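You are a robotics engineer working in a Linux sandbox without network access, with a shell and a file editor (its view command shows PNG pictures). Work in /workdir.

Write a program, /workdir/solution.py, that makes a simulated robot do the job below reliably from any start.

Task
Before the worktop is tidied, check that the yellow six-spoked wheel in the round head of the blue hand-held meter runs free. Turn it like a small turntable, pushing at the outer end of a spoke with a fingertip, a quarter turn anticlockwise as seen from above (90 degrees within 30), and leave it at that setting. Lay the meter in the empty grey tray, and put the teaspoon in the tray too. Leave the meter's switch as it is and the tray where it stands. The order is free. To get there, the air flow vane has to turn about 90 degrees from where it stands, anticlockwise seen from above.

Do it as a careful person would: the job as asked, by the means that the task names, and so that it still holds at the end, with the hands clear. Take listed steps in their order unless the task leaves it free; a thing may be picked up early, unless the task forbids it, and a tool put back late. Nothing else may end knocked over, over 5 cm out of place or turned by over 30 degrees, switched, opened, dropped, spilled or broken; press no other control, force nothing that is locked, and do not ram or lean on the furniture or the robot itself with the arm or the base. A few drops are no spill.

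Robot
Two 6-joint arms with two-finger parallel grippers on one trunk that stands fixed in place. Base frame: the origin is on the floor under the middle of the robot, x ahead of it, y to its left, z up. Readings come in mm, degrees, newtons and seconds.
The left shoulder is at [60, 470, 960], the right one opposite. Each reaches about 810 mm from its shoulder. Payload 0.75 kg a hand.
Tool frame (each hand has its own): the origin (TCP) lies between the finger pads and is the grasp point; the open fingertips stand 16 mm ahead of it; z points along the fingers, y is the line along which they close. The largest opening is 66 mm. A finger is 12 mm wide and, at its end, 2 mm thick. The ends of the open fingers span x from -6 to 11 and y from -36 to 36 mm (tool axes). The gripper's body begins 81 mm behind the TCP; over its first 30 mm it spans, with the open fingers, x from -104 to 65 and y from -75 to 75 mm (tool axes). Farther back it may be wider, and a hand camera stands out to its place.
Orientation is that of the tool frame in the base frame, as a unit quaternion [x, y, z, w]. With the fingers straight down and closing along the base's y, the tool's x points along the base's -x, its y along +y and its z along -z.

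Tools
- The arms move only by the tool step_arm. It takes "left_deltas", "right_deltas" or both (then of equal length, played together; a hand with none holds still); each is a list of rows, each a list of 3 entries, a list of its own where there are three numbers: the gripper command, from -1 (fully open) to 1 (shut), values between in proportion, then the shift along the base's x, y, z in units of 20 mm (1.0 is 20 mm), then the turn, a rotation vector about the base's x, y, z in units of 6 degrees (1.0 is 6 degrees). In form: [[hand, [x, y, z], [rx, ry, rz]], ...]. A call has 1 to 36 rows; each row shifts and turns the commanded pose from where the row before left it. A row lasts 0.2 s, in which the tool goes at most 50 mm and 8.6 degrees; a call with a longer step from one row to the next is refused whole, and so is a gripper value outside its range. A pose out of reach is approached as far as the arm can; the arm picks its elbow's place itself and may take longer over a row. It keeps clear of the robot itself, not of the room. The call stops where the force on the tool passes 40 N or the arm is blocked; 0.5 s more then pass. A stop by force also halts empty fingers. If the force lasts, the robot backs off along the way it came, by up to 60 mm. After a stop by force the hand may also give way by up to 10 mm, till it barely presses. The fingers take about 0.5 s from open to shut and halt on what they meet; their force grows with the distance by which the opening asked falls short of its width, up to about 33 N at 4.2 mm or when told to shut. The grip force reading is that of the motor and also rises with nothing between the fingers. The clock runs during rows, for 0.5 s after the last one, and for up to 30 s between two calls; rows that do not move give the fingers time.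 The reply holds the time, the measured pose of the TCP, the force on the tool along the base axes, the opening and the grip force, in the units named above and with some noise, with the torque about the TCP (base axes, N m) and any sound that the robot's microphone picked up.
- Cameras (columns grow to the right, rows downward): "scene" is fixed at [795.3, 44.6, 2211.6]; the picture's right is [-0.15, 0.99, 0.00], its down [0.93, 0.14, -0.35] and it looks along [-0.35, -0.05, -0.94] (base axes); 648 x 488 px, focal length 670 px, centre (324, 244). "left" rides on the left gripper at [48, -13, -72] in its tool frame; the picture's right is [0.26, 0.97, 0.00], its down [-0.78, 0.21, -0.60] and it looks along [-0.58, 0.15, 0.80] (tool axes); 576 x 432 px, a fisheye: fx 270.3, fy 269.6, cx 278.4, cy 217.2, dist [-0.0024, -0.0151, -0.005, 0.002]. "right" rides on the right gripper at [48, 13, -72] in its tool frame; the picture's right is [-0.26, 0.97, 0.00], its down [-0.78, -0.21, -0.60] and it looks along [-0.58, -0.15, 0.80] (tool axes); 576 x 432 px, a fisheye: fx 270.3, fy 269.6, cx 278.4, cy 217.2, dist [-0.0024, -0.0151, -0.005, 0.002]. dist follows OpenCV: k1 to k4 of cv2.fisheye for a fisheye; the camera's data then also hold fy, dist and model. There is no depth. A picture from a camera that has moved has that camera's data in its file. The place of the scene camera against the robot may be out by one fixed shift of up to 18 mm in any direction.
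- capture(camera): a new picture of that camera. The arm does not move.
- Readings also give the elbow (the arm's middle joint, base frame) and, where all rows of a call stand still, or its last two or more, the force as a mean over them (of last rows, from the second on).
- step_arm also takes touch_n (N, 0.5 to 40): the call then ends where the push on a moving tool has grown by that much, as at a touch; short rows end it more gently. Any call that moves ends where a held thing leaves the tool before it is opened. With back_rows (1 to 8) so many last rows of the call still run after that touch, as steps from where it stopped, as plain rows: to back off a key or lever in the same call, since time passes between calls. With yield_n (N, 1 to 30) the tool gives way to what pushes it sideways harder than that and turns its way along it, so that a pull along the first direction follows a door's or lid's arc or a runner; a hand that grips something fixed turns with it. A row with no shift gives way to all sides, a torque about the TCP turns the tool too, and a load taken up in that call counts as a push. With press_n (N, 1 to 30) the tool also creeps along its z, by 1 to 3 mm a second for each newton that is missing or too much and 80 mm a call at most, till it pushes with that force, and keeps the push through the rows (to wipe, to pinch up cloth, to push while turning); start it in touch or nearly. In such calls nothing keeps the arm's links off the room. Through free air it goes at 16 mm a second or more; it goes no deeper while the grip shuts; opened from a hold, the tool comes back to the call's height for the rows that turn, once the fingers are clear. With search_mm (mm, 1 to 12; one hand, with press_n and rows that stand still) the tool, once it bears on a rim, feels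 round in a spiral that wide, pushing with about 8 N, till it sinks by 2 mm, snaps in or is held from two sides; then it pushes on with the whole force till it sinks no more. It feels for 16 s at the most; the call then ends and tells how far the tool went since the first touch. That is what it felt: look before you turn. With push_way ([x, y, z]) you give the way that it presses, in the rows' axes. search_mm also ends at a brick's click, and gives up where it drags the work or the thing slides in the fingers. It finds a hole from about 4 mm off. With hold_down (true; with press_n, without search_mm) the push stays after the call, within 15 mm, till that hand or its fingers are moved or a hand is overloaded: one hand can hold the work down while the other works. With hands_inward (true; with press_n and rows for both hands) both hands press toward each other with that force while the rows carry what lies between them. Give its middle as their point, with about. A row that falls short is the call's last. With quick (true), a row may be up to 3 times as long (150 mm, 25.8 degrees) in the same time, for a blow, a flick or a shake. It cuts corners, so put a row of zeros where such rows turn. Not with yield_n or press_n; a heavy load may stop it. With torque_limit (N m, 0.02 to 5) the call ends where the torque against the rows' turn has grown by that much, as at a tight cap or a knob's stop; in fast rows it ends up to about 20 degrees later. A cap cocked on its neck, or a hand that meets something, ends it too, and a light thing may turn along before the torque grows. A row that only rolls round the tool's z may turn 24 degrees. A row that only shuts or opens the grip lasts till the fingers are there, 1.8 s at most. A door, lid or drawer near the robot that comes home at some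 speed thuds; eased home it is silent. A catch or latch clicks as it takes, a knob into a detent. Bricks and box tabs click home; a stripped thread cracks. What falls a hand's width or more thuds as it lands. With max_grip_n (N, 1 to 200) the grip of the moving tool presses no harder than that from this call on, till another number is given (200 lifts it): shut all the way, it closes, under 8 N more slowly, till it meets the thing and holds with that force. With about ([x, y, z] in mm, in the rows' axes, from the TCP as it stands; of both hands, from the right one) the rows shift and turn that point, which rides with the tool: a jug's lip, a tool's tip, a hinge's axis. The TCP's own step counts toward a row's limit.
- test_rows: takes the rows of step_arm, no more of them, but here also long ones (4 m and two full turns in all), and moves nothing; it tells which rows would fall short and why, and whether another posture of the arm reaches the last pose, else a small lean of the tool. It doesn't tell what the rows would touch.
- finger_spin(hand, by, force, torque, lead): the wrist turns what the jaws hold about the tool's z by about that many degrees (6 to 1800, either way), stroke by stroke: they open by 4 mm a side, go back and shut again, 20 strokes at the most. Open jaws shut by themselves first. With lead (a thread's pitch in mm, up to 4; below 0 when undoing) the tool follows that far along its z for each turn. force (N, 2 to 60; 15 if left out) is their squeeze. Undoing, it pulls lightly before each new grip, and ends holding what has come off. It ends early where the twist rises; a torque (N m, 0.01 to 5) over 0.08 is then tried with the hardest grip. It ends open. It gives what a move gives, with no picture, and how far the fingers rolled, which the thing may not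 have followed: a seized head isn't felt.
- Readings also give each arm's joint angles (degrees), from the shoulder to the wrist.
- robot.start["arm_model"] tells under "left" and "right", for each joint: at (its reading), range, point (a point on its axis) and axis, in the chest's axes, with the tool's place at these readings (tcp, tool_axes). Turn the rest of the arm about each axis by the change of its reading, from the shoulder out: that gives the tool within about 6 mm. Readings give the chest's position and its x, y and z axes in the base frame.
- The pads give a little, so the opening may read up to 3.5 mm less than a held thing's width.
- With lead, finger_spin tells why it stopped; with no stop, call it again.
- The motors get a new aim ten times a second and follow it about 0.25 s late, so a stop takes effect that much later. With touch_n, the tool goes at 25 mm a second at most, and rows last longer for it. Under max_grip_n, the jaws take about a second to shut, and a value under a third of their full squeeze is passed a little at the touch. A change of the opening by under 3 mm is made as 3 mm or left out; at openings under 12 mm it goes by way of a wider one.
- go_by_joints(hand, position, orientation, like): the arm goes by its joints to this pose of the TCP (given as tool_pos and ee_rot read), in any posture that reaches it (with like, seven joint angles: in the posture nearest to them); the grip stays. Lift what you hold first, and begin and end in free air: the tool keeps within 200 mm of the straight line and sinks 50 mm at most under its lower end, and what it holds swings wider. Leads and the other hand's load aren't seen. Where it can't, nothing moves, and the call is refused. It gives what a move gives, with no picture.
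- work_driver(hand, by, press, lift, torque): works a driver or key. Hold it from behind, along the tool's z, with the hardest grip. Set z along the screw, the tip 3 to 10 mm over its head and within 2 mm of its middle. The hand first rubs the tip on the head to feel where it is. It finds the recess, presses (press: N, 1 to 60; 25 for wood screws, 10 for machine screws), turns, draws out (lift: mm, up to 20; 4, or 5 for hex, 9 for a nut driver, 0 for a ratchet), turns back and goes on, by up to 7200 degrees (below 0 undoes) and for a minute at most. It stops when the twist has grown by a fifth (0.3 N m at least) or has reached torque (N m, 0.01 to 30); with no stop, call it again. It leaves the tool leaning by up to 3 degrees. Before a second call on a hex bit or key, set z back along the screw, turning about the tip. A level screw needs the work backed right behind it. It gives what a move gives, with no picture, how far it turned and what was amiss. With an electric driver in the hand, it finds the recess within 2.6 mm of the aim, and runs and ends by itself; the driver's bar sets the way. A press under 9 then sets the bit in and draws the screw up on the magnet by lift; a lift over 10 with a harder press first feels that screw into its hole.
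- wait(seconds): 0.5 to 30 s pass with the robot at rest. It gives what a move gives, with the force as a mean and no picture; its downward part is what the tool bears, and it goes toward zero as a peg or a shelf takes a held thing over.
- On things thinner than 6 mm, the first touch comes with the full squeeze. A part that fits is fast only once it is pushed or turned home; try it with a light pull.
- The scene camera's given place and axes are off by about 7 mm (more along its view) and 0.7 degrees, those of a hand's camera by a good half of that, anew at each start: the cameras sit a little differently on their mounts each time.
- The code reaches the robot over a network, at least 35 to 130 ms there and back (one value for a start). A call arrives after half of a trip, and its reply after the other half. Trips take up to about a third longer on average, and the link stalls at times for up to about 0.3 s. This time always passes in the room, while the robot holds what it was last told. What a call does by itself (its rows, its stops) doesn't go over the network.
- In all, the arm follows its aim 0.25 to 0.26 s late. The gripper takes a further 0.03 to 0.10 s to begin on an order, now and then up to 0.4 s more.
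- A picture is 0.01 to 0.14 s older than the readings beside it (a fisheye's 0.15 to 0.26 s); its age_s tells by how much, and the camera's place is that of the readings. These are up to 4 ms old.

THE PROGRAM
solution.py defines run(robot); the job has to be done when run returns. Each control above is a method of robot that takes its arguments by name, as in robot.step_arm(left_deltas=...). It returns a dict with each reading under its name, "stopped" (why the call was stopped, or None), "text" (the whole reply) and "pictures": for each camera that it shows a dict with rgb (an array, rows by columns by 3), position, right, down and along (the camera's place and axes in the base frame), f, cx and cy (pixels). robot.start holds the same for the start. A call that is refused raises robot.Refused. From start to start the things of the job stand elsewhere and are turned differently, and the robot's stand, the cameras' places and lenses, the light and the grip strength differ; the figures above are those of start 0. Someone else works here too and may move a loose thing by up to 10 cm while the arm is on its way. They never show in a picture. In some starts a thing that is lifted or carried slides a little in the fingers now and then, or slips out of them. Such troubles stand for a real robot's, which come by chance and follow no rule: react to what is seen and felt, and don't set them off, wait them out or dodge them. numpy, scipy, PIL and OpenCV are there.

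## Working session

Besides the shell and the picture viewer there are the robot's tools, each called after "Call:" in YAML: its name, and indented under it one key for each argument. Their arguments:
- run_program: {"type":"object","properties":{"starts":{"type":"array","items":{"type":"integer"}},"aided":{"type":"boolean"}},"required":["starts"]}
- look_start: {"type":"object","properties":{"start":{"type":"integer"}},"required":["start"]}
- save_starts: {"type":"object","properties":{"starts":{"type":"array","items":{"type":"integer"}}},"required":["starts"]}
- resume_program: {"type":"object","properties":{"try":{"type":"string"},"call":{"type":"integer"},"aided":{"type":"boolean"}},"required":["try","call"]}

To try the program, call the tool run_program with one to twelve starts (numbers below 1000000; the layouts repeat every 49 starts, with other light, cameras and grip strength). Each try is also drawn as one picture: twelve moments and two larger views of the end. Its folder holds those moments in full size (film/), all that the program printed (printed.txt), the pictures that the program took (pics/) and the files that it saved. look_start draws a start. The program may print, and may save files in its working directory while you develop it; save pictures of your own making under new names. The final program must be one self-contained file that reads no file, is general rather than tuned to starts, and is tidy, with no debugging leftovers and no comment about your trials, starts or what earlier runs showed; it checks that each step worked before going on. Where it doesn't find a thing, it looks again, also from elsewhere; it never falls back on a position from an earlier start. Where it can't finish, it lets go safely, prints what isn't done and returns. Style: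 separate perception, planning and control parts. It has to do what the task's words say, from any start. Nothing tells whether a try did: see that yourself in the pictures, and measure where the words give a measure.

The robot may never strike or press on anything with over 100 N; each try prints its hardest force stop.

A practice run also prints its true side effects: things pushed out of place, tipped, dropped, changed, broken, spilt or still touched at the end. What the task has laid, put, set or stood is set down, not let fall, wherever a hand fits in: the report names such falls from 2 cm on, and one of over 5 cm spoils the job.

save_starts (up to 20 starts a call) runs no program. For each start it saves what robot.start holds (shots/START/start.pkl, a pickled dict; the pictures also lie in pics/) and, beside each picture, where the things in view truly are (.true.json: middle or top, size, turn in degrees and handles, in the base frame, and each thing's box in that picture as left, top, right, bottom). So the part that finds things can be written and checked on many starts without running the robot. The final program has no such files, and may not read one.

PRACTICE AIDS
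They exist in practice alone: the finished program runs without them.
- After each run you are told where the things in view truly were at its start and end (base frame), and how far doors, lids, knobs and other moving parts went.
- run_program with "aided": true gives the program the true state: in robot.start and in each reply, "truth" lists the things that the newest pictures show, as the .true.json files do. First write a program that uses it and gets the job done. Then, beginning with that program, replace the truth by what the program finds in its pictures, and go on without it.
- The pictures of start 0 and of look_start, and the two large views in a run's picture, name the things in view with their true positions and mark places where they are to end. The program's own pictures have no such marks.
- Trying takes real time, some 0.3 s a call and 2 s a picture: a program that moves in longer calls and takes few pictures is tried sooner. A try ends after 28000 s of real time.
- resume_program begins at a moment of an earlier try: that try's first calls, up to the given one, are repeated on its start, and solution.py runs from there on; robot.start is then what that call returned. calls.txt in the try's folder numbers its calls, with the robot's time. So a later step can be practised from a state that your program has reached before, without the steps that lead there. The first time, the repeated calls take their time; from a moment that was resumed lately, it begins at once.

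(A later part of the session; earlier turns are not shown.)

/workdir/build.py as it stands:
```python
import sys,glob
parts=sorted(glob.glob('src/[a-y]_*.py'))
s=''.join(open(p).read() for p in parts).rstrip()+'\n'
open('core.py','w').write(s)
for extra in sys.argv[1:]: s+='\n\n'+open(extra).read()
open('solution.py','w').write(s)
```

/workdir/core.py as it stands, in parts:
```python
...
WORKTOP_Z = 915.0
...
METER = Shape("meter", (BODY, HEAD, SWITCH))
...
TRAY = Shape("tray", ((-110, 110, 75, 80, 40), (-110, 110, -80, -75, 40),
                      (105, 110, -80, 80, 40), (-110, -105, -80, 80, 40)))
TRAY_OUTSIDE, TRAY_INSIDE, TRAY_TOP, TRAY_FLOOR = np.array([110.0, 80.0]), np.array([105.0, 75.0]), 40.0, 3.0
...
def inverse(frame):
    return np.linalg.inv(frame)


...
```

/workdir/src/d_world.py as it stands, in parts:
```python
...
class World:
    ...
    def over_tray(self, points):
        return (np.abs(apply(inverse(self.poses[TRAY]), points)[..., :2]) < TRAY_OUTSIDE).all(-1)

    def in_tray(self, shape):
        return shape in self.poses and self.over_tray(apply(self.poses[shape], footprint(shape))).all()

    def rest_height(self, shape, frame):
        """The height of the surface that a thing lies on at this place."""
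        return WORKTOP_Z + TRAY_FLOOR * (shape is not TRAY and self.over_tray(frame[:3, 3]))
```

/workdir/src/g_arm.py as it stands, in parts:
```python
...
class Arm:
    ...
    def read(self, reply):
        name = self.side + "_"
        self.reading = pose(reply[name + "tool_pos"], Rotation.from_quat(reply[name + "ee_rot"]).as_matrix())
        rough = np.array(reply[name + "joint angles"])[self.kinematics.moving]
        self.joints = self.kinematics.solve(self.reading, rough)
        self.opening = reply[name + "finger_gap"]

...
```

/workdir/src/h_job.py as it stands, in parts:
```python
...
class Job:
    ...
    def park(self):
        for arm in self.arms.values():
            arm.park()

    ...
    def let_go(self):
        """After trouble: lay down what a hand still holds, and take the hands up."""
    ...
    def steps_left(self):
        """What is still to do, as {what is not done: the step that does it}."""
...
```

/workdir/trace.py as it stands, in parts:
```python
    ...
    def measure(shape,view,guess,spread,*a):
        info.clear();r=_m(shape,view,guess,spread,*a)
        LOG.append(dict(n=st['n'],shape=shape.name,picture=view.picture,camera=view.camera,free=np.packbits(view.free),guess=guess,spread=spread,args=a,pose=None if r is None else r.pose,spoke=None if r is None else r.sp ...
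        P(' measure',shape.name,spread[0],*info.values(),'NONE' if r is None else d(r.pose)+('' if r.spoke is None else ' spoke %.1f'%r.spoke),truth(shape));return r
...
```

```bash
cd /workdir && cat src/h_job.py
```

```text
Held = namedtuple("Held", "shape hold origin")


class Job:
    """The steps of the job, each of which looks whether it worked."""

    ROUGH, CLOSE, TRACKED = (30, 6, 12), (6, 2, 3), (3, 1, 1)

    def __init__(self, robot):
        self.robot = robot
        self.arms = {side: Arm(robot, side) for side in ("left", "right")}
        self.kinematics = {side: arm.kinematics for side, arm in self.arms.items()}
        self.world, self.wheel = World(), Wheel()
        self.scene_shift, self.meter_by_hand = np.zeros(3), None
        self.misses = defaultdict(list)
        self.stowed, self.held = set(), None

    # ---- Looking ----

    def survey(self):
        """Park the hands, and find the things with the scene camera or else with the hands' cameras."""
        self.park()
        view = View(self.robot.capture(camera="scene")["pictures"]["scene"])
        view.camera = pose(self.scene_shift) @ view.camera
        found = {shape: search_for(shape, view, self.false_places(shape)) for shape in (TRAY, METER, SPOON)}
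        found = {shape: frame for shape, frame in found.items() if frame is not None}
        if METER in found and self.meter_by_hand is not None and distance(found[METER], self.meter_by_hand) < 45:
            shift = (self.meter_by_hand - found[METER])[:3, 3] * [1, 1, 0]
            self.scene_shift += shift
            view.camera = pose(shift) @ view.camera
            found = {shape: pose(shift) @ frame for shape, frame in found.items()}
        self.meter_by_hand = None
        known, self.world.poses = self.world.poses, found
        if TRAY not in found:
            self.search_by_hand(TRAY)
        for shape in (METER, SPOON):
            if shape not in found and shape in self.stowed:
                found[shape] = known[shape]
            if not self.world.in_tray(shape):
                self.stowed.discard(shape)
        self.world.map_worktop(view)

    def false_places(self, shape):
        """Places where a thing seemed to be, but a close look has missed it more than once."""
        return [place for place in self.misses[shape] if (distance(np.array(self.misses[shape]), place) < 35).sum() > 1]

    def search_by_hand(self, shape):
        """Look for a thing from one place after another above the tray and the worktop."""
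        points = list(grid((420, 560), (0, 220, -220, 440, -440), [WORKTOP_Z]))
        if shape is not TRAY:
            points.insert(0, self.world.poses[TRAY][:3, 3])
        for index, point in enumerate(points):
            arm = self.nearest_arm(point)
            arm.move(arm.kinematics.lookout(point, LOOKOUT_HEIGHT + 50))
            view = arm.look()
            frame = search_for(shape, view, self.false_places(shape))
            if frame is None and shape is SPOON and index == 0:
                frame = search_for(shape, view, self.false_places(shape), self.world.poses[TRAY], True)
            if frame is not None:
                self.world.poses[shape] = frame
                return
        raise Trouble("the %s is nowhere to be seen" % shape.name)

    def observe(self, arm, view, shape, spread):
        """Measure a lying thing near where it is thought to be. Returns whether it is there."""
        guess = self.world.poses[shape]
        in_tray = shape is not TRAY and self.world.over_tray(guess[:3, 3])
        sighting = measure(shape, view, guess, spread, in_tray)
        if sighting is None:
            return False
        frame, height = sighting.pose, WORKTOP_Z + TRAY_FLOOR * in_tray
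        if shape is not SPOON and tilt_of(frame) < 9 and abs(frame[2, 3] - height) < 18:
            frame = arm.level(view, frame, height)
        self.world.update(shape, frame)
        if shape is METER:
            self.meter_by_hand = frame
        if sighting.spoke is not None:
            self.wheel.note(sighting.spoke)
        return True

    def inspect(self, shape, arm=None):
        """Measure a thing from above with a hand's camera, also if it has been moved meanwhile."""
        if shape not in self.world.poses:
            self.search_by_hand(shape)
        expected = self.world.poses[shape]
        arm = arm or self.nearest_arm(expected[:3, 3])
        for height in (LOOKOUT_HEIGHT, LOOKOUT_HEIGHT - 25):
            arm.move(arm.kinematics.lookout(self.world.poses[shape][:3, 3], height))
            view = arm.look()
            if self.observe(arm, view, shape, self.ROUGH):
                return view
            frame = search_for(shape, view, (), expected, shape is SPOON and self.world.in_tray(shape))
            self.world.poses[shape] = expected if frame is None else frame
        self.misses[shape].append(expected)
        raise Trouble("the %s is not where it seemed to be" % shape.name)

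    def check_tray(self, arm):
        """Look into the tray, and note what lies properly in it."""
        view = self.inspect(TRAY, arm)
        for shape in (METER, SPOON):
            if self.world.in_tray(shape) and self.observe(arm, view, shape, self.ROUGH):
                lying = self.world.in_tray(shape) and tilt_of(self.world.poses[shape]) < 9
                (self.stowed.add if lying else self.stowed.discard)(shape)
                view.hide_thing(shape, self.world.poses[shape])

    # ---- Moving ----

    def park(self):
        for arm in self.arms.values():
            arm.park()

    def use(self, side):
        """An arm to work with; the other is put out of its way."""
        for arm in self.arms.values():
            if arm.side != side:
                arm.park()
        return self.arms[side]

    def nearest_arm(self, point):
        return self.use(min(self.arms, key=lambda side: np.linalg.norm(self.kinematics[side].shoulder - point)))

    def approach(self, arm, shape, target, spread, tolerance, planned):
        """Go to the pose that target() gives for a thing's pose, and look and correct till it is met."""
        for _ in range(4):
            arm.move(target(self.world.poses[shape]), 120 if spread is self.ROUGH else 50)
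            if not self.observe(arm, arm.look(), shape, spread):
                raise Trouble("the %s was lost from sight" % shape.name)
            frame = self.world.poses[shape]
            if distance(frame, planned) > 30 or abs(wrap(yaw_of(frame) - yaw_of(planned))) > 15:
                raise Trouble("the %s has been moved" % shape.name)
            miss = (arm.tool - arm.kinematics.within_reach(target(frame)))[:3, 3]
            if np.linalg.norm(miss * [1, 1, 0.4]) < tolerance:
                return
        if np.linalg.norm(miss * [1, 1, 0.4]) > 2.5 * tolerance:
            raise Trouble("the hand does not get to its place over the %s" % shape.name)

    # ---- The wheel ----

    def read_wheel(self):
        self.inspect(METER)
        if self.wheel.first is None:
            raise Trouble("the wheel's spokes cannot be made out")

    def turn_wheel(self):
        self.inspect(METER)
        planned = self.world.poses[METER]
        stroke = plan_stroke(self.world, self.kinematics, self.wheel.spoke, self.wheel.lacking)
        arm = self.use(stroke.side)

        def above(height):
            return lambda meter: meter @ stroke.tool(stroke.start, height, min(arm.opening, PUSH_OPENING + 2))

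        self.approach(arm, METER, above(80), self.ROUGH, 20, planned)
        arm.set_opening(PUSH_OPENING)
        self.approach(arm, METER, above(30), self.CLOSE, 4, planned)
        self.approach(arm, METER, above(14), self.TRACKED, 1.5, planned)
        self.approach(arm, METER, above(6), self.TRACKED, 1.5, planned)
        lacking = self.wheel.lacking
        self.push_round(arm, stroke)
        for height in (6, 20):
            arm.move(raised(arm.tool, height), 25)
            self.observe(arm, arm.look(), METER, self.TRACKED)
        arm.rise(FREE_HEIGHT)
        arm.set_opening(FULL_OPENING)
        self.inspect(METER, arm)
        if abs(self.wheel.lacking) > abs(lacking) - 8:
            raise Trouble("the wheel did not follow the fingertip")

    def push_round(self, arm, stroke):
        """Set the fingertip between two spokes and take it round, looking after each short step."""
        way, angle, depth = np.sign(stroke.end - stroke.start), stroke.start, 0.0
        step, unseen, turned = 0.0, 0.0, self.wheel.turned
        while True:
            arm.move(self.world.poses[METER] @ stroke.tool(angle, depth, arm.opening), 25)
            sighting = measure(METER, arm.look(), self.world.poses[METER], self.TRACKED)
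            unseen += step
            if sighting is not None and sighting.spoke is not None:
                self.world.update(METER, sighting.pose)
                self.wheel.note(sighting.spoke, way * unseen / 2)
                unseen = 0.0
            slip = way * (angle - stroke.start - (self.wheel.turned - turned))
            step = min(15, way * self.wheel.lacking - unseen, way * (stroke.end - angle) + 10)
            if step < 3 or unseen > 25 or slip > 45:
                return
            tip = apply(inverse(self.world.poses[METER]) @ arm.tool, stroke.tip(arm.opening)) - HUB
            angle, depth = angle + way * step, max(-0.5 if stroke.pitch else -1.5, min(tip[2] - 1.2, 1.5))

    # ---- Carrying ----

    def stow(self, shape):
        """Take a thing to the tray, or as far as one arm can bring it."""
        self.inspect(shape)
        if self.world.in_tray(shape):
            self.check_tray(self.nearest_arm(self.world.poses[TRAY][:3, 3]))
            if shape in self.stowed:
                return
        goals = goal_places(self.world, self.kinematics, shape)
        carry = plan_carry(self.world, self.kinematics, shape, goals)
        arm, to_tray = self.use(carry.side), self.world.over_tray(carry.place[:3, 3])
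        from_tray = inverse(self.world.poses[TRAY])
        if to_tray:
            self.check_tray(arm)
        self.pick(arm, shape, carry.hold)
        if to_tray:
            place = self.carry_to_tray(arm, from_tray @ carry.place, (from_tray @ goals[0], goals[1]))
        else:
            place = carry.place
            self.carry_to(arm, place)
        self.set_down(arm, place)
        if to_tray:
            self.check_tray(arm)
        else:
            self.inspect(shape, arm)

    def pick(self, arm, shape, hold):
        grip, planned = GRIPS[shape], self.world.poses[shape]

        def above(height):
            lean = grip.take.lean + HOVER_LEAN * (height > 50)
            return lambda thing: arm.kinematics.leaned(raised(thing @ hold, height), lean)

        self.approach(arm, shape, above(85), self.ROUGH, 15, planned)
        arm.set_opening(grip.take.opening)
        self.approach(arm, shape, above(34), self.CLOSE, 2 if shape is METER else 3, planned)
        thing = self.world.poses[shape]
        if shape is SPOON:
            self.touch_down(arm, above(0)(thing))
        elif arm.lower(above(0)(thing), 12) and distance(arm.tool, thing @ hold) > 7:
            raise Trouble("the fingers met something on their way round the meter")
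        arm.set_opening(0, 6)
        self.held = Held(shape, hold, thing)
        self.check_hold(arm)

    def check_hold(self, arm):
        """Make sure that the thing is in the hand, and see how it sits there. Returns the picture."""
        shape, hold, _ = self.held
        view = arm.look()
        if not GRIPS[shape].held[0] < arm.opening < GRIPS[shape].held[1]:
            raise Trouble("the %s is not in the fingers" % shape.name)
        if shape is METER:
            sighting = measure(shape, view, arm.tool @ inverse(hold), (12, 12, 4))
            if sighting is not None:
                self.held = self.held._replace(hold=inverse(sighting.pose) @ arm.tool)
                if sighting.spoke is not None:
                    self.wheel.note(sighting.spoke)
        view.hide_thing(shape, arm.tool @ inverse(self.held.hold))
        return view

    def carry_to(self, arm, place):
        """Lift the held thing and bring it above a place."""
        shape, hold, _ = self.held
        thing = arm.tool @ inverse(hold)
        start, end = (flat_pose(*frame[:2, 3], yaw_of(frame), WORKTOP_Z + CARRY_HEIGHT) for frame in (thing, place))
        path = carry_path(self.world, arm.kinematics, shape, hold, start, end)
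        if thing[2, 3] < start[2, 3] - 10 or path[0, 2, 3] > arm.tool[2, 3] + 10:
            lift = raised(start @ hold, max(path[0, 2, 3] - (start @ hold)[2, 3], 0))
            arm.move(arm.kinematics.leaned(lift, GRIPS[shape].release.lean + HOVER_LEAN), 60)
            self.check_hold(arm)
            path = carry_path(self.world, arm.kinematics, shape, self.held.hold, start, end)
        arm.follow(path)

    def carry_to_tray(self, arm, place, goals):
        """Bring the held thing above a place in the tray, given in the tray's frame like the other
        goals. Returns the place for it that the last look shows best."""
        shape = self.held.shape
        for attempt in range(4):
            self.carry_to(arm, self.world.poses[TRAY] @ place)
            view, tray = self.check_hold(arm), self.world.poses[TRAY]
            self.observe(arm, view, TRAY, self.CLOSE)
            tray = self.world.poses[TRAY]
            goal = best_goal(self.world, arm.kinematics, shape, self.held.hold, (tray @ goals[0], goals[1]), tray @ place)
            place = inverse(tray) @ goal
            thing = arm.tool @ inverse(self.held.hold)
            if np.hypot(*(thing - goal)[:2, 3]) < 4 + 2 * attempt and abs(wrap(yaw_of(thing) - yaw_of(goal))) < 4:
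                break
        return goal

    def touch_down(self, arm, target):
        """Lower the hand till it touches, which it should do near a pose."""
        for _ in range(3):
            arm.move(raised(target, 16), 40, 3)
            touched = arm.lower(raised(target, -14), 5)
            if touched and arm.tool[2, 3] < target[2, 3] + 8:
                return
        raise Trouble("the hand %s" % ("met something too soon" if touched else "found no surface"))

    def set_down(self, arm, place):
        shape, hold, _ = self.held
        release = GRIPS[shape].release
        self.touch_down(arm, arm.kinematics.leaned(place @ hold, release.lean))
        self.check_hold(arm)
        arm.set_opening(release.opening, 5)
        self.held, self.world.poses[shape] = None, place
        arm.move(arm.kinematics.leaned(raised(arm.tool, CARRY_HEIGHT), HOVER_LEAN), 50)
        arm.rise(FREE_HEIGHT)
        arm.set_opening(FULL_OPENING)

    def let_go(self):
        """After trouble: lay down what a hand still holds, and take the hands up."""
        for arm in self.arms.values():
            if self.held is not None and arm.grip == 1 and arm.opening > GRIPS[self.held.shape].held[0]:
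                try:
                    self.carry_to(arm, self.held.origin)
                    self.set_down(arm, self.held.origin)
                except Trouble:
                    arm.lower(raised(arm.tool, WORKTOP_Z - arm.tool[2, 3]), 6)
                    arm.set_opening(arm.opening + 10)
            arm.rise(FREE_HEIGHT)
        self.held = None

    # ---- The whole job ----

    def steps_left(self):
        """What is still to do, as {what is not done: the step that does it}."""
        steps = {}
        if self.wheel.first is None:
            steps["the wheel is not looked at"] = self.read_wheel
        elif abs(self.wheel.lacking) > (20 if self.world.in_tray(METER) else 10):
            steps["the wheel is not at a quarter turn"] = self.turn_wheel
        for shape in (METER, SPOON):
            if shape not in self.stowed:
                steps["the %s is not in the tray" % shape.name] = partial(self.stow, shape)
        return steps


def run(robot):
    job, failures = Job(robot), Counter()
    for _ in range(MOST_ROUNDS):
        task = "the things are not found"
        try:
            job.let_go()
            job.survey()
            steps = job.steps_left()
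            task = next((name for name in steps if failures[name] < MOST_FAILURES), None)
            if task is None:
                break
            steps[task]()
        except (Trouble, robot.Refused) as trouble:
            print("Trouble: %s." % trouble)
            failures[task] += 1
            if failures["the things are not found"] >= MOST_FAILURES:
                break
    for name in job.steps_left():
        print("Not done: %s." % name)
```

```bash
cd /workdir && ls runs | tail -8 && grep -n "" runs/011_start17/trace.txt | sed -n 1,75p | cut -c1-210
```

```text
009_start17
009_start25
009_start32
009_start7
010_start17
010_start2
011_start17
011_start2
1:  0.0 #0 survey
2:  6.4 #3  search tray 0.64 [336.2  31.4 915. ] y-3 t0.0 
3:  6.4 #3  search meter 0.78 [369.7 233.4 915. ] y79 t0.0 TRUE [387. 217. 929.] 80 t0 w-0.0
4:  6.4 #3  search teaspoon 0.88 [ 295.1 -223.9  915. ] y-116 t0.0 TRUE [ 319. -239.  922.] -117 t0
5: 11.0 #5  measure meter 30 0.81 [40 77 46 24] 0.98 [400.  222.7 913.3] y79 t4.8 spoke 29.9 TRUE [387. 217. 929.] 80 t0 w-0.0
6: 11.0 #5 survey
7: 14.4 #7  search tray 0.61 [337.   32.2 915. ] y-4 t0.0 TRUE [359.  16. 935.] -3 t0
8: 14.4 #7  search meter 0.77 [369.5 233.5 915. ] y79 t0.0 TRUE [387. 217. 929.] 80 t0 w-0.0
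9: 14.4 #7  search teaspoon 0.88 [ 294.3 -224.9  915. ] y-116 t0.0 TRUE [ 319. -239.  922.] -117 t0
10: 14.4 #7 turn_wheel
11: 19.2 #9  measure meter 30 0.89 [40 78 45 26] 0.98 [391.1 213.4 916. ] y79 t0.5 spoke 30.0 TRUE [387. 217. 929.] 80 t0 w-0.0
12: 19.2 #9 plan_stroke Stroke(side='left', finger=1, pitch=np.float64(22.0), start=np.float64(-55.029301709921754), end=np.float64(42.92974423698067))
13: 22.4 #11  measure meter 30 0.74 [40 75 48 17] 1.00 [381.7 218.7 911.5] y78 t1.6 spoke 29.9 TRUE [387. 217. 929.] 80 t0 w-0.0
14: 26.9 #14  measure meter 6 [ 0 71 38 13] 0.98 [383.5 216.4 915.6] y78 t0.1 spoke 29.4 TRUE [387. 217. 929.] 80 t0 w-0.0
15: 26.9 #14    wheel -0.6 tip r15.9 a-47 z30.6 F[ 1.5 -0.6  6.8]
16: 28.7 #16  measure meter 3 [ 0 58 24 11] 0.95 [382.8 216.  915. ] y78 t0.1 spoke 29.0 TRUE [387. 217. 929.] 80 t0 w-0.0
17: 28.7 #16    wheel -0.9 tip r16.6 a-55 z12.6 F[ 3.  -0.1  5.7]
18: 30.2 #18  measure meter 3 [ 0 37 20 12] 0.91 [382.8 215.9 915.3] y78 t0.1 spoke 28.9 TRUE [387. 217. 929.] 80 t0 w-0.0
19: 30.2 #18    wheel -1.0 tip r16.8 a-55 z6.1 F[ 1.3 -1.2  6.4]
20: 31.9 #20  measure meter 3 [ 0 27 23  9] 0.97 [382.6 215.9 915.2] y78 t0.3 spoke 28.7 TRUE [387. 217. 929.] 80 t0 w-0.0
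21: 31.9 #20    wheel -1.2 tip r16.4 a-55 z-0.1 F[ 2.3 -0.3  6.3]
22: 33.8 #22  measure meter 3 [ 0 24 26  9] 1.00 [382.7 215.1 917.1] y78 t0.2 spoke 39.4 TRUE [387. 218. 929.] 80 t0 w8.5
23: 33.8 #22    wheel 9.5 tip r16.3 a-41 z-0.8 F[13.1 -4.7 -0.6]
24: 35.8 #24  measure meter 3 [ 0 19 22  7] 0.92 [383.3 213.4 919.7] y78 t0.8 spoke 54.4 TRUE [386. 218. 929.] 80 t0 w25.7
25: 35.8 #24    wheel 24.5 tip r17.7 a-24 z-1.5 F[13.4 -5.   0.1]
26: 37.6 #26  measure meter 3 [ 1 17 22  6] 0.94 [383.  211.6 921.8] y78 t0.9 spoke 12.7 TRUE [386. 218. 929.] 80 t0 w43.7
27: 37.6 #26    wheel 42.8 tip r18.6 a-6 z-1.7 F[12.2 -5.9 -0.2]
28: 39.6 #28  measure meter 3 [ 4 20 23  6] 0.93 [382.2 210.  923.7] y77 t1.4 spoke 22.4 TRUE [386. 218. 929.] 80 t0 w52.9
29: 39.6 #28    wheel 52.5 tip r17.9 a4 z-2.0 F[0.5 2.3 5.6]
30: 41.5 #30  measure meter 3 [ 7 19 20  6] 0.91 [382.5 208.8 925.3] y76 t1.8 spoke 37.4 TRUE [386. 217. 929.] 80 t0 w67.2
31: 41.5 #30    wheel 67.5 tip r18.2 a19 z-2.0 F[-5.8  9.   1.6]
32: 43.4 #32  measure meter 3 [11 22 20  6] 1.00 [383.5 206.8 925.9] y77 t2.0 spoke 52.4 TRUE [385. 216. 929.] 81 t0 w82.7
33: 43.4 #32    wheel 82.5 tip r18.2 a34 z-1.9 F[-8.5 10.4 -0.5]
34: 45.2 #34  measure meter 3 [14 21 22  6] 0.95 [383.3 205.2 926. ] y77 t2.0 spoke 1.4 TRUE [385. 214. 929.] 81 t0 w91.2
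35: 45.2 #34    wheel 91.4 tip r17.9 a43 z-1.8 F[-8.  10.2 -1.7]
36: 46.9 #36  measure meter 3 [15 28 25  7] 0.94 [383.6 204.9 926.1] y77 t2.0 spoke 10.9 TRUE [385. 214. 929.] 81 t0 w102.1
37: 46.9 #36    wheel 101.0 tip r16.9 a50 z3.5 F[ 0.2  0.9 -9.5]
38: 49.0 #38  measure meter 3 [21 68 31  9] 0.98 [383.7 206.6 914.6] y77 t0.4 spoke 12.7 TRUE [385. 214. 929.] 81 t0 w102.6
39: 49.0 #38    wheel 102.8 tip r16.1 a53 z24.3 F[-0.8  0.1 -8.4]
40: 56.6 #42  measure meter 30 0.95 [40 78 48 27] 1.00 [386.6 211.9 908.2] y80 t0.7 spoke 12.5 TRUE [385. 214. 929.] 81 t0 w102.6
41: 56.6 #42 survey
42: 60.1 #44  search tray 0.64 [357.2  13.3 915. ] y-3 t0.0 TRUE [359.  16. 935.] -3 t0
43: 60.1 #44  search meter 0.76 [388.5 211.8 915. ] y81 t0.0 TRUE [385. 214. 929.] 81 t0 w102.6
44: 60.1 #44  search teaspoon 0.9 [ 314.5 -244.7  915. ] y-116 t0.0 TRUE [ 319. -239.  922.] -117 t0
45: 60.1 #44 turn_wheel
46: 65.0 #46  measure meter 30 0.91 [40 78 48 27] 1.00 [388.2 210.6 915. ] y80 t0.1 spoke 12.5 TRUE [385. 214. 929.] 81 t0 w102.6
47: 65.0 #46 plan_stroke Stroke(side='left', finger=-1, pitch=np.float64(22.0), start=np.float64(-82.46162633113977), end=np.float64(-103.07025576301935))
48: 71.0 #48  measure meter 30 0.47 [23 70 48 26] 1.00 [386.7 211.8 919. ] y79 t1.0 spoke 12.5 TRUE [385. 214. 929.] 81 t0 w102.6
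49: 75.1 #51  measure meter 6 [33 68 42 21] 0.99 [384.6 211.  914.9] y78 t0.3 spoke 12.4 TRUE [385. 214. 929.] 81 t0 w102.6
50: 75.1 #51    wheel 102.5 tip r14.3 a-81 z28.9 F[ 14.3 -11.6   1.8]
51: 76.8 #53  measure meter 3 [35 61 32 16] 0.99 [385.1 211.2 915.1] y78 t0.1 spoke 12.5 TRUE [385. 214. 929.] 81 t0 w102.6
52: 76.8 #53    wheel 102.5 tip r15.5 a-81 z15.4 F[ 1.2 -2.6  5.5]
53: 78.3 #55  measure meter 3 [27 48 27 14] 0.97 [385.3 210.9 915.1] y78 t0.0 spoke 12.4 TRUE [385. 214. 929.] 81 t0 w102.6
54: 78.3 #55    wheel 102.5 tip r15.3 a-80 z6.5 F[ 1.7 -3.6  6.4]
55: 80.0 #57  measure meter 3 [20 34 22 13] 0.87 [385.3 210.8 915.3] y78 t0.1 spoke 12.5 TRUE [385. 214. 929.] 81 t0 w102.7
56: 80.0 #57    wheel 102.6 tip r15.7 a-81 z-0.1 F[ 0.3 -2.5  6.9]
57: 81.7 #59  measure meter 3 [25 29 21 14] 0.97 [385.7 209.9 916. ] y78 t0.1 spoke 8.6 TRUE [385. 214. 929.] 81 t0 w98.5
58: 81.7 #59    wheel 98.7 tip r17.3 a-92 z-1.1 F[ 12.9 -11.    1.1]
59: 83.4 #61  measure meter 3 [24 25 25 16] 0.99 [384.4 208.6 916.8] y78 t0.6 spoke 4.7 TRUE [384. 214. 929.] 82 t0 w95.0
60: 83.4 #61    wheel 94.7 tip r16.1 a-96 z-1.2 F[ 13.7 -10.9   1.2]
61: 85.0 #63  measure meter 3 [27 25 23 17] 0.98 [383.8 207.6 916.7] y78 t0.7 spoke 51.9 TRUE [383. 213. 929.] 82 t0 w81.9
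62: 85.0 #63    wheel 82.0 tip r16.6 a-108 z-1.0 F[ 11.8 -11.4   1.1]
63: 86.6 #65  measure meter 3 [26 36 23 18] 0.98 [383.9 207.8 917.1] y79 t0.6 spoke 55.4 TRUE [383. 213. 929.] 82 t0 w85.5
64: 86.6 #65    wheel 85.5 tip r15.8 a-106 z3.0 F[-0.1  1.4 -8.1]
65: 88.7 #67  measure meter 3 [24 64 35 23] 0.98 [384.1 208.3 915.4] y79 t0.1 spoke 55.4 TRUE [383. 213. 929.] 82 t0 w85.5
66: 88.7 #67    wheel 85.5 tip r15.3 a-106 z22.8 F[-1.2  1.7 -9.1]
67: 97.0 #71  measure meter 30 0.93 [40 78 48 27] 1.00 [384.5 210.2 908.5] y82 t0.7 spoke 55.5 TRUE [383. 213. 929.] 82 t0 w85.5
68: 97.0 #71 survey
69:100.5 #73  search tray 0.65 [356.   12.1 915. ] y-4 t0.0 TRUE [359.  16. 935.] -3 t0
70:100.5 #73  search meter 0.76 [385.8 210.6 915. ] y82 t0.0 TRUE [383. 213. 929.] 82 t0 w85.5
71:100.5 #73  search teaspoon 0.88 [ 314.4 -244.6  915. ] y-117 t0.0 TRUE [ 319. -239.  922.] -117 t0
72:100.5 #73 stow meter
73:105.3 #75  measure meter 30 0.91 [40 78 48 27] 1.00 [386.7 209.4 915.3] y81 t0.2 spoke 55.6 TRUE [383. 213. 929.] 82 t0 w85.5
74:105.3 #75 plan_carry left 0.87 hold [-12.  -0.  23.] y0 p-0 place [358.   34.6 918. ] y-4 t0.0 rel [ 0. 24.  3.] y-0 t0.0
75:105.3 #75 check_tray left
```

```bash
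cd /workdir && python - <<'E'
import re
def sub(p,a,b):
    s=open(p).read(); assert s.count(a)==1,(p,a,s.count(a)); open(p,'w').write(s.replace(a,b))
sub('src/d_world.py','''
    def rest_height(self, shape, frame):
        """The height of the surface that a thing lies on at this place."""
        return WORKTOP_Z + TRAY_FLOOR * (shape is not TRAY and self.over_tray(frame[:3, 3]))
''','')
sub('src/h_job.py','step = min(15, way * self.wheel.lacking - unseen, way * (stroke.end - angle) + 10)','step = min(15, way * self.wheel.lacking - unseen - 3, way * (stroke.end - angle) + 10)')
sub('src/h_job.py','(20 if self.world.in_tray(METER) else 10)','WHEEL_TOLERANCE - (5 if self.world.in_tray(METER) else 13)')
sub('src/h_job.py','''            sighting = measure(shape, view, arm.tool @ inverse(hold), (12, 12, 4))
''','''            guess = arm.tool @ inverse(hold)
            sighting = measure(shape, view, guess, (4, 4, 3)) or measure(shape, view, guess, (12, 12, 4))
''')
sub('src/h_job.py','''    for name in job.steps_left():
        print("Not done: %s." % name)''','''    try:
        job.let_go()
        job.park()
    except (Trouble, robot.Refused) as trouble:
        print("The hands are not clear: %s." % trouble)
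    for name in job.steps_left():
        print("Not done: %s." % name)''')
E
python build.py trace.py; cat summ.py | head -40
```

```text
import json,pickle,glob,os,sys
for s in sorted(int(os.path.basename(p)) for p in glob.glob('shots/*')):
    T={}
    for c in ['scene','left','right']:
        for t in json.load(open(f'shots/{s}/pics/000_{c}.true.json'))['things']:
            k=t['name']+('_top' if 'top' in t else '')
            T.setdefault(k,t)
    st=pickle.load(open(f'shots/{s}/start.pkl','rb'))
    def f(n):
        t=T.get(n)
        if not t: return n+' ---'
        return f"{n.split()[-1]} {[int(v) for v in t['centre']]} {t.get('yaw','')} {[int(v) for v in t.get('size',[])]}"
    print(s,f('air flow meter'),f('air flow vane'),f('teaspoon'),f('door kit tray'),sep=' | ')
    print('    ',st['left_tool_pos'],st['right_tool_pos'],st['chest position'],st['pictures']['scene']['position'],st['pictures']['scene']['f'],[k for k in T if k not in ('air flow meter','air flow vane','teaspoon','door kit tray','door kit tray_top','air flow meter switch','oak knob','first wood screw','second wood screw','fixing rail')])
```

Call:
run_program:
  starts: [0,1,3,6,8,25]
  aided: true

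```text
start 0: the program ran to its end; ended at 339 s after 177 calls; force stops 0; side effects: none; picture: runs/012_start0/film.png
truly, at the start (base frame, mm): air flow vane middle [376.0, 311.0, 925.0], turned to -0.0 degrees (shut 0.0, open 360.0); air flow meter middle [437.0, 310.0, 929.0], turned 89.0 degrees; door kit tray top [468.0, -114.0, 918.0], turned 180.0 degrees; teaspoon middle [515.0, -346.0, 922.0], turned 102.0 degrees; door kit tray middle [468.0, -114.0, 935.0], turned 180.0 degrees; air flow meter switch middle [497.0, 308.0, 956.0], turned to -0.0 degrees (shut 0.0, open 50.0); oak knob middle [655.0, 310.0, 929.0], turned -90.0 degrees; first wood screw middle [700.0, 210.0, 973.0], slid to -0.0 (shut 0.0, open 20.0); second wood screw middle [700.0, 110.0, 973.0], slid to -0.0 (shut 0.0, open 20.0); fixing rail middle [700.0, 110.0, 938.0], turned -90.0 degrees
truly, at the end (base frame, mm): air flow vane middle [418.0, 42.0, 925.0], turned to 84.0 degrees (shut 0.0, open 360.0); air flow meter middle [431.0, 102.0, 929.0], turned 168.0 degrees; door kit tray top [468.0, -114.0, 918.0], turned 180.0 degrees; teaspoon middle [470.0, -155.0, 926.0], turned -2.0 degrees
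truly, parts that move: air flow vane turns from 0 (shut) to 360 (open) degrees: -0 at the start, -0.1 to 86.5 on the way, 84 at the end; air flow meter switch turns from 0 (shut) to 50 (open) degrees: -0 at the start, -0 to -0 on the way, -0 at the end; first wood screw slides from 0 (shut) to 20 (open) mm: -0 at the start, -0 to -0 on the way, -0 at the end; second wood screw slides from 0 (shut) to 20 (open) mm: -0 at the start, -0 to -0 on the way, -0 at the end; driver battery release key turns from 0 (shut) to 14 (open) degrees: -0 at the start, -0 to -0 on the way, -0 at the end; third wood screw slides from 0 (shut) to 20 (open) mm: 20.5 at the start, 20.5 to 20.5 on the way, 20.5 at the end; cordless driver trigger slides from 0 (shut) to 7 (open) mm: -0 at the start, -0 to -0 on the way, -0 at the end; driver chuck turns from 0 (shut) to 360 (open) degrees: -0 at the start, -0 to -0 on the way, -0 at the end
Trouble: the fingers met something on their way round the meter.
Trouble: the fingers met something on their way round the meter.
Trouble: the fingers met something on their way round the meter.
Trouble: the fingers met something on their way round the meter.
Trouble: the fingers met something on their way round the meter.
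Not done: the meter is not in the tray.
t 339 calls 177 wheel 83.9

start 1: the program ran to its end; ended at 28 s after 12 calls; force stops 0; side effects: none; picture: runs/012_start1/film.png
truly, at the start (base frame, mm): air flow vane middle [493.0, 223.0, 925.0], turned to -0.0 degrees (shut 0.0, open 360.0); air flow meter middle [494.0, 284.0, 929.0], turned 179.0 degrees; door kit tray top [393.0, 61.0, 918.0], turned -12.0 degrees; teaspoon middle [389.0, -128.0, 922.0], turned 109.0 degrees; air flow meter switch middle [494.0, 344.0, 956.0], turned to -0.0 degrees (shut 0.0, open 50.0); door kit tray middle [393.0, 61.0, 935.0], turned -12.0 degrees; oak knob middle [555.0, 360.0, 929.0], turned -90.0 degrees; first wood screw middle [600.0, 260.0, 973.0], slid to -0.0 (shut 0.0, open 20.0); driver battery release key middle [611.0, 464.0, 951.0], turned to -0.0 degrees (shut 0.0, open 14.0); battery pack middle [608.0, 521.0, 951.0], turned -85.0 degrees; second wood screw middle [600.0, 160.0, 973.0], slid to -0.0 (shut 0.0, open 20.0); fixing rail middle [600.0, 160.0, 938.0], turned -90.0 degrees; first panel cam middle [585.0, -170.0, 933.0], turned to 0.0 degrees (shut 0.0, open 180.0); third wood screw middle [600.0, 60.0, 953.0], slid to 20.5 (shut 0.0, open 20.0); first standing dowel middle [660.0, -110.0, 946.0], slid to 0.0 (shut 0.0, open 11.0); cordless driver trigger middle [724.0, 499.0, 951.0], slid to -0.0 (shut 0.0, open 7.0)
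truly, at the end (base frame, mm): air flow vane middle [493.0, 223.0, 925.0], turned to -0.0 degrees (shut 0.0, open 360.0); air flow meter middle [494.0, 284.0, 929.0], turned 179.0 degrees; door kit tray top [393.0, 61.0, 918.0], turned -12.0 degrees; teaspoon middle [389.0, -128.0, 922.0], turned 109.0 degrees; second wood screw middle [600.0, 160.0, 973.0], slid to -0.0 (shut 0.0, open 20.0); first wood screw middle [600.0, 260.0, 973.0], slid to -0.0 (shut 0.0, open 20.0); fixing rail middle [600.0, 160.0, 938.0], turned -90.0 degrees; air flow meter switch middle [494.0, 344.0, 956.0], turned to -0.0 degrees (shut 0.0, open 50.0); third wood screw middle [600.0, 60.0, 953.0], slid to 20.5 (shut 0.0, open 20.0); oak knob middle [555.0, 360.0, 929.0], turned -90.0 degrees; door kit tray middle [393.0, 61.0, 935.0], turned -12.0 degrees; cross screwdriver middle [700.0, 140.0, 929.0], turned -87.0 degrees; first standing dowel middle [660.0, -110.0, 946.0], slid to 0.0 (shut 0.0, open 11.0); first panel cam middle [585.0, -170.0, 933.0], turned to 0.0 degrees (shut 0.0, open 180.0); moisture meter middle [638.0, -531.0, 929.0], turned -98.0 degrees
truly, parts that move: air flow vane turns from 0 (shut) to 360 (open) degrees: -0 at the start, -0 to -0 on the way, -0 at the end; air flow meter switch turns from 0 (shut) to 50 (open) degrees: -0 at the start, -0 to -0 on the way, -0 at the end; first wood screw slides from 0 (shut) to 20 (open) mm: -0 at the start, -0 to -0 on the way, -0 at the end; driver battery release key turns from 0 (shut) to 14 (open) degrees: -0 at the start, -0 to -0 on the way, -0 at the end; second wood screw slides from 0 (shut) to 20 (open) mm: -0 at the start, -0 to -0 on the way, -0 at the end; first panel cam turns from 0 (shut) to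 180 (open) degrees: 0 at the start, 0 to 0 on the way, 0 at the end; third wood screw slides from 0 (shut) to 20 (open) mm: 20.5 at the start, 20.5 to 20.5 on the way, 20.5 at the end; first standing dowel slides from 0 (shut) to 11 (open) mm: 0 at the start, 0 to 0 on the way, 0 at the end
Trouble: a joint of the left arm would meet its stop.
Trouble: a joint of the left arm would meet its stop.
Trouble: a joint of the left arm would meet its stop.
Trouble: a joint of the left arm would meet its stop.
Trouble: a joint of the left arm would meet its stop.
Trouble: a joint of the left arm would meet its stop.
The hands are not clear: a joint of the left arm would meet its stop.
Not done: the wheel is not at a quarter turn.
Not done: the meter is not in the tray.
Not done: the teaspoon is not in the tray.
t 28 calls 12 wheel 0.2

start 3: the program ran to its end; ended at 210 s after 141 calls; force stops 0; side effects: none; picture: runs/012_start3/film.png
truly, at the start (base frame, mm): air flow vane middle [491.0, 141.0, 925.0], turned to -0.0 degrees (shut 0.0, open 360.0); air flow meter middle [486.0, 202.0, 929.0], turned -176.0 degrees; door kit tray top [363.0, -56.0, 918.0], turned 60.0 degrees; teaspoon middle [414.0, -257.0, 922.0], turned -146.0 degrees; door kit tray middle [363.0, -56.0, 935.0], turned 60.0 degrees; air flow meter switch middle [482.0, 262.0, 956.0], turned to -0.0 degrees (shut 0.0, open 50.0); second wood screw middle [600.0, 160.0, 973.0], slid to -0.0 (shut 0.0, open 20.0); first wood screw middle [600.0, 260.0, 973.0], slid to -0.0 (shut 0.0, open 20.0); fixing rail middle [600.0, 160.0, 938.0], turned -90.0 degrees; third wood screw middle [600.0, 60.0, 953.0], slid to 20.5 (shut 0.0, open 20.0); oak knob middle [555.0,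 360.0, 929.0], turned -90.0 degrees; first panel cam middle [585.0, -170.0, 933.0], turned to 0.0 degrees (shut 0.0, open 180.0); drawer side panel middle [620.0, -230.0, 924.0], turned -90.0 degrees; first standing dowel middle [660.0, -110.0, 946.0], slid to 0.0 (shut 0.0, open 11.0); cross screwdriver middle [700.0, 140.0, 929.0], turned -87.0 degrees
truly, at the end (base frame, mm): air flow vane middle [321.0, -106.0, 929.0], turned to 91.1 degrees (shut 0.0, open 360.0); air flow meter middle [350.0, -52.0, 933.0], turned 151.0 degrees; door kit tray top [363.0, -56.0, 918.0], turned 60.0 degrees; teaspoon middle [408.0, -62.0, 926.0], turned 61.0 degrees; cabinet leg middle [580.0, 680.0, 955.0], turned -90.0 degrees; moisture meter switch middle [597.0, -526.0, 956.0], turned to -0.0 degrees (shut 0.0, open 50.0); battery pack middle [608.0, 521.0, 951.0], turned -85.0 degrees; driver battery release key middle [611.0, 463.0, 951.0], turned to -0.0 degrees (shut 0.0, open 14.0); oak knob middle [555.0, 360.0, 929.0], turned -90.0 degrees; moisture meter middle [637.0, -531.0, 929.0], turned -98.0 degrees
truly, parts that move: air flow vane turns from 0 (shut) to 360 (open) degrees: -0 at the start, -0 to 91.3 on the way, 91.1 at the end; air flow meter switch turns from 0 (shut) to 50 (open) degrees: -0 at the start, -0 to -0 on the way, -0 at the end; second wood screw slides from 0 (shut) to 20 (open) mm: -0 at the start, -0 to -0 on the way, -0 at the end; first wood screw slides from 0 (shut) to 20 (open) mm: -0 at the start, -0 to -0 on the way, -0 at the end; third wood screw slides from 0 (shut) to 20 (open) mm: 20.5 at the start, 20.5 to 20.5 on the way, 20.5 at the end; first panel cam turns from 0 (shut) to 180 (open) degrees: 0 at the start, 0 to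 0 on the way, 0 at the end; first standing dowel slides from 0 (shut) to 11 (open) mm: 0 at the start, 0 to 0 on the way, 0 at the end; driver battery release key turns from 0 (shut) to 14 (open) degrees: -0 at the start, -0 to -0 on the way, -0 at the end
t 210 calls 141 wheel 91.3

start 6: the program ran to its end; ended at 325 s after 202 calls; force stops 4, the hardest at 40 N; side effects: none; picture: runs/012_start6/film.png
truly, at the start (base frame, mm): air flow vane middle [369.0, 209.0, 925.0], turned to -0.0 degrees (shut 0.0, open 360.0); air flow meter middle [405.0, 159.0, 929.0], turned 36.0 degrees; door kit tray top [398.0, -118.0, 918.0], turned 106.0 degrees; teaspoon middle [385.0, -345.0, 922.0], turned 106.0 degrees; door kit tray middle [398.0, -118.0, 935.0], turned 106.0 degrees; air flow meter switch middle [441.0, 111.0, 956.0], turned to -0.0 degrees (shut 0.0, open 50.0); second wood screw middle [650.0, 60.0, 973.0], slid to -0.0 (shut 0.0, open 20.0); first wood screw middle [650.0, 160.0, 973.0], slid to -0.0 (shut 0.0, open 20.0); oak knob middle [605.0, 260.0, 929.0], turned -90.0 degrees; fixing rail middle [650.0, 60.0, 938.0], turned -90.0 degrees; third wood screw middle [650.0, -40.0, 953.0], slid to 20.5 (shut 0.0, open 20.0); first panel cam middle [635.0, -270.0, 933.0], turned to 0.0 degrees (shut 0.0, open 180.0)
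truly, at the end (base frame, mm): air flow vane middle [361.0, -59.0, 929.0], turned to 91.5 degrees (shut 0.0, open 360.0); air flow meter middle [375.0, -119.0, 933.0], turned 13.0 degrees; door kit tray top [398.0, -118.0, 918.0], turned 107.0 degrees; teaspoon middle [437.0, -112.0, 926.0], turned -74.0 degrees; moisture meter switch middle [647.0, -626.0, 956.0], turned to -0.0 degrees (shut 0.0, open 50.0); air flow meter switch middle [389.0, -177.0, 960.0], turned to -0.0 degrees (shut 0.0, open 50.0)
truly, parts that move: air flow vane turns from 0 (shut) to 360 (open) degrees: -0 at the start, -0 to 91.8 on the way, 91.5 at the end; air flow meter switch turns from 0 (shut) to 50 (open) degrees: -0 at the start, -0 to -0 on the way, -0 at the end; second wood screw slides from 0 (shut) to 20 (open) mm: -0 at the start, -0 to -0 on the way, -0 at the end; first wood screw slides from 0 (shut) to 20 (open) mm: -0 at the start, -0 to -0 on the way, -0 at the end; third wood screw slides from 0 (shut) to 20 (open) mm: 20.5 at the start, 20.5 to 20.5 on the way, 20.5 at the end; first panel cam turns from 0 (shut) to 180 (open) degrees: 0 at the start, 0 to 0 on the way, 0 at the end; moisture meter switch turns from 0 (shut) to 50 (open) degrees: -0 at the start, -0 to -0 on the way, -0 at the end; driver battery release key turns from 0 (shut) to 14 (open) degrees: -0 at the start, -0 to -0 on the way, -0 at the end
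Trouble: the left arm was stopped (stopped in row 7 (left hand): the held thing left the tool; the commanded pose is now the measured one).
Trouble: the left arm was stopped (stopped in row 3 (left hand): the force on the tool passed its limit at 40 N (the readings are from after the stop); the commanded pose is now the measured one).
Trouble: the left arm was stopped (stopped in row 3 (left hand): the force on the tool passed its limit at 40 N (the readings are from after the stop); the commanded pose is now the measured one).
Trouble: the left arm was stopped (stopped in row 3 (left hand): the force on the tool passed its limit at 40 N (the readings are from after the stop); the commanded pose is now the measured one).
t 325 calls 202 wheel 91.3

start 8: the program ran to its end; ended at 229 s after 155 calls; force stops 3, the hardest at 40 N; side effects: none; picture: runs/012_start8/film.png
truly, at the start (base frame, mm): air flow vane middle [328.0, 148.0, 925.0], turned to -0.0 degrees (shut 0.0, open 360.0); air flow meter middle [385.0, 170.0, 929.0], turned 111.0 degrees; door kit tray top [484.0, -71.0, 918.0], turned 96.0 degrees; teaspoon middle [453.0, -291.0, 922.0], turned 162.0 degrees; air flow meter switch middle [441.0, 192.0, 956.0], turned to -0.0 degrees (shut 0.0, open 50.0); door kit tray middle [484.0, -71.0, 935.0], turned 96.0 degrees; second wood screw middle [650.0, 110.0, 973.0], slid to -0.0 (shut 0.0, open 20.0); fixing rail middle [650.0, 110.0, 938.0], turned -90.0 degrees; third wood screw middle [650.0, 10.0, 953.0], slid to 20.5 (shut 0.0, open 20.0); first panel cam middle [635.0, -220.0, 933.0], turned to 0.0 degrees (shut 0.0, open 180.0); oak knob middle [605.0, 310.0, 929.0], turned -90.0 degrees
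truly, at the end (base frame, mm): air flow vane middle [515.0, -129.0, 929.0], turned to 83.7 degrees (shut 0.0, open 360.0); air flow meter middle [511.0, -68.0, 933.0], turned -176.0 degrees; door kit tray top [480.0, -71.0, 918.0], turned 95.0 degrees; teaspoon middle [452.0, -69.0, 926.0], turned 94.0 degrees
truly, parts that move: air flow vane turns from 0 (shut) to 360 (open) degrees: -0 at the start, -0 to 84.9 on the way, 83.7 at the end; air flow meter switch turns from 0 (shut) to 50 (open) degrees: -0 at the start, -0 to 0.1 on the way, 0.1 at the end; second wood screw slides from 0 (shut) to 20 (open) mm: -0 at the start, -0 to -0 on the way, -0 at the end; third wood screw slides from 0 (shut) to 20 (open) mm: 20.5 at the start, 20.5 to 20.5 on the way, 20.5 at the end; first panel cam turns from 0 (shut) to 180 (open) degrees: 0 at the start, 0 to 0 on the way, 0 at the end; driver battery release key turns from 0 (shut) to 14 (open) degrees: -0 at the start, -0 to -0 on the way, -0 at the end; first standing dowel slides from 0 (shut) to 11 (open) mm: 0 at the start, 0 to 0 on the way, 0 at the end; first wood screw slides from 0 (shut) to 20 (open) mm: -0 at the start, -0 to -0 on the way, -0 at the end
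Trouble: the left arm was stopped (stopped in row 3 (left hand): the force on the tool passed its limit at 40 N (the readings are from after the stop); the commanded pose is now the measured one).
Trouble: the hand met something too soon.
t 229 calls 155 wheel 83.6

start 25: the program ran to its end; ended at 481 s after 273 calls; force stops 1, the hardest at 40 N; side effects: none; picture: runs/012_start25/film.png
truly, at the start (base frame, mm): air flow vane middle [574.0, 316.0, 925.0], turned to -0.0 degrees (shut 0.0, open 360.0); air flow meter middle [514.0, 328.0, 929.0], turned -102.0 degrees; door kit tray top [509.0, 83.0, 918.0], turned -120.0 degrees; teaspoon middle [577.0, -228.0, 922.0], turned -112.0 degrees; door kit tray middle [509.0, 83.0, 935.0], turned -120.0 degrees; first panel cam middle [685.0, -120.0, 933.0], turned to 0.0 degrees (shut 0.0, open 180.0); cabinet leg middle [680.0, 730.0, 955.0], turned -90.0 degrees
truly, at the end (base frame, mm): air flow vane middle [507.0, 17.0, 929.0], turned to 0.0 degrees (shut 0.0, open 360.0); air flow meter middle [535.0, 71.0, 933.0], turned 152.0 degrees; door kit tray top [509.0, 83.0, 918.0], turned -120.0 degrees; teaspoon middle [494.0, 113.0, 926.0], turned -118.0 degrees
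truly, parts that move: air flow vane turns from 0 (shut) to 360 (open) degrees: -0 at the start, -0 to -0 on the way, 0 at the end; first panel cam turns from 0 (shut) to 180 (open) degrees: 0 at the start, 0 to 0 on the way, 0 at the end; air flow meter switch turns from 0 (shut) to 50 (open) degrees: -0 at the start, -0 to -0 on the way, -0 at the end; first wood screw slides from 0 (shut) to 20 (open) mm: -0 at the start, -0 to -0 on the way, -0 at the end; driver battery release key turns from 0 (shut) to 14 (open) degrees: -0 at the start, -0 to -0 on the way, -0 at the end; cordless driver trigger slides from 0 (shut) to 7 (open) mm: -0 at the start, -0 to -0 on the way, -0 at the end; driver chuck turns from 0 (shut) to 360 (open) degrees: -0 at the start, -0 to -0 on the way, -0 at the end; second wood screw slides from 0 (shut) to 20 (open) mm: -0 at the start, -0 to -0 on the way, -0 at the end
Trouble: the meter was lost from sight.
Trouble: the meter was lost from sight.
Trouble: the meter was lost from sight.
Trouble: the meter was lost from sight.
Trouble: the meter was lost from sight.
Trouble: the left arm was stopped (stopped in row 4 (left hand): the force on the tool passed its limit at 40 N (the readings are from after the stop); the commanded pose is now the measured one).
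Trouble: the teaspoon was lost from sight.
Trouble: the hand met something too soon.
Trouble: the teaspoon is not in the fingers.
Not done: the wheel is not at a quarter turn.
t 481 calls 273 wheel -0.1
```

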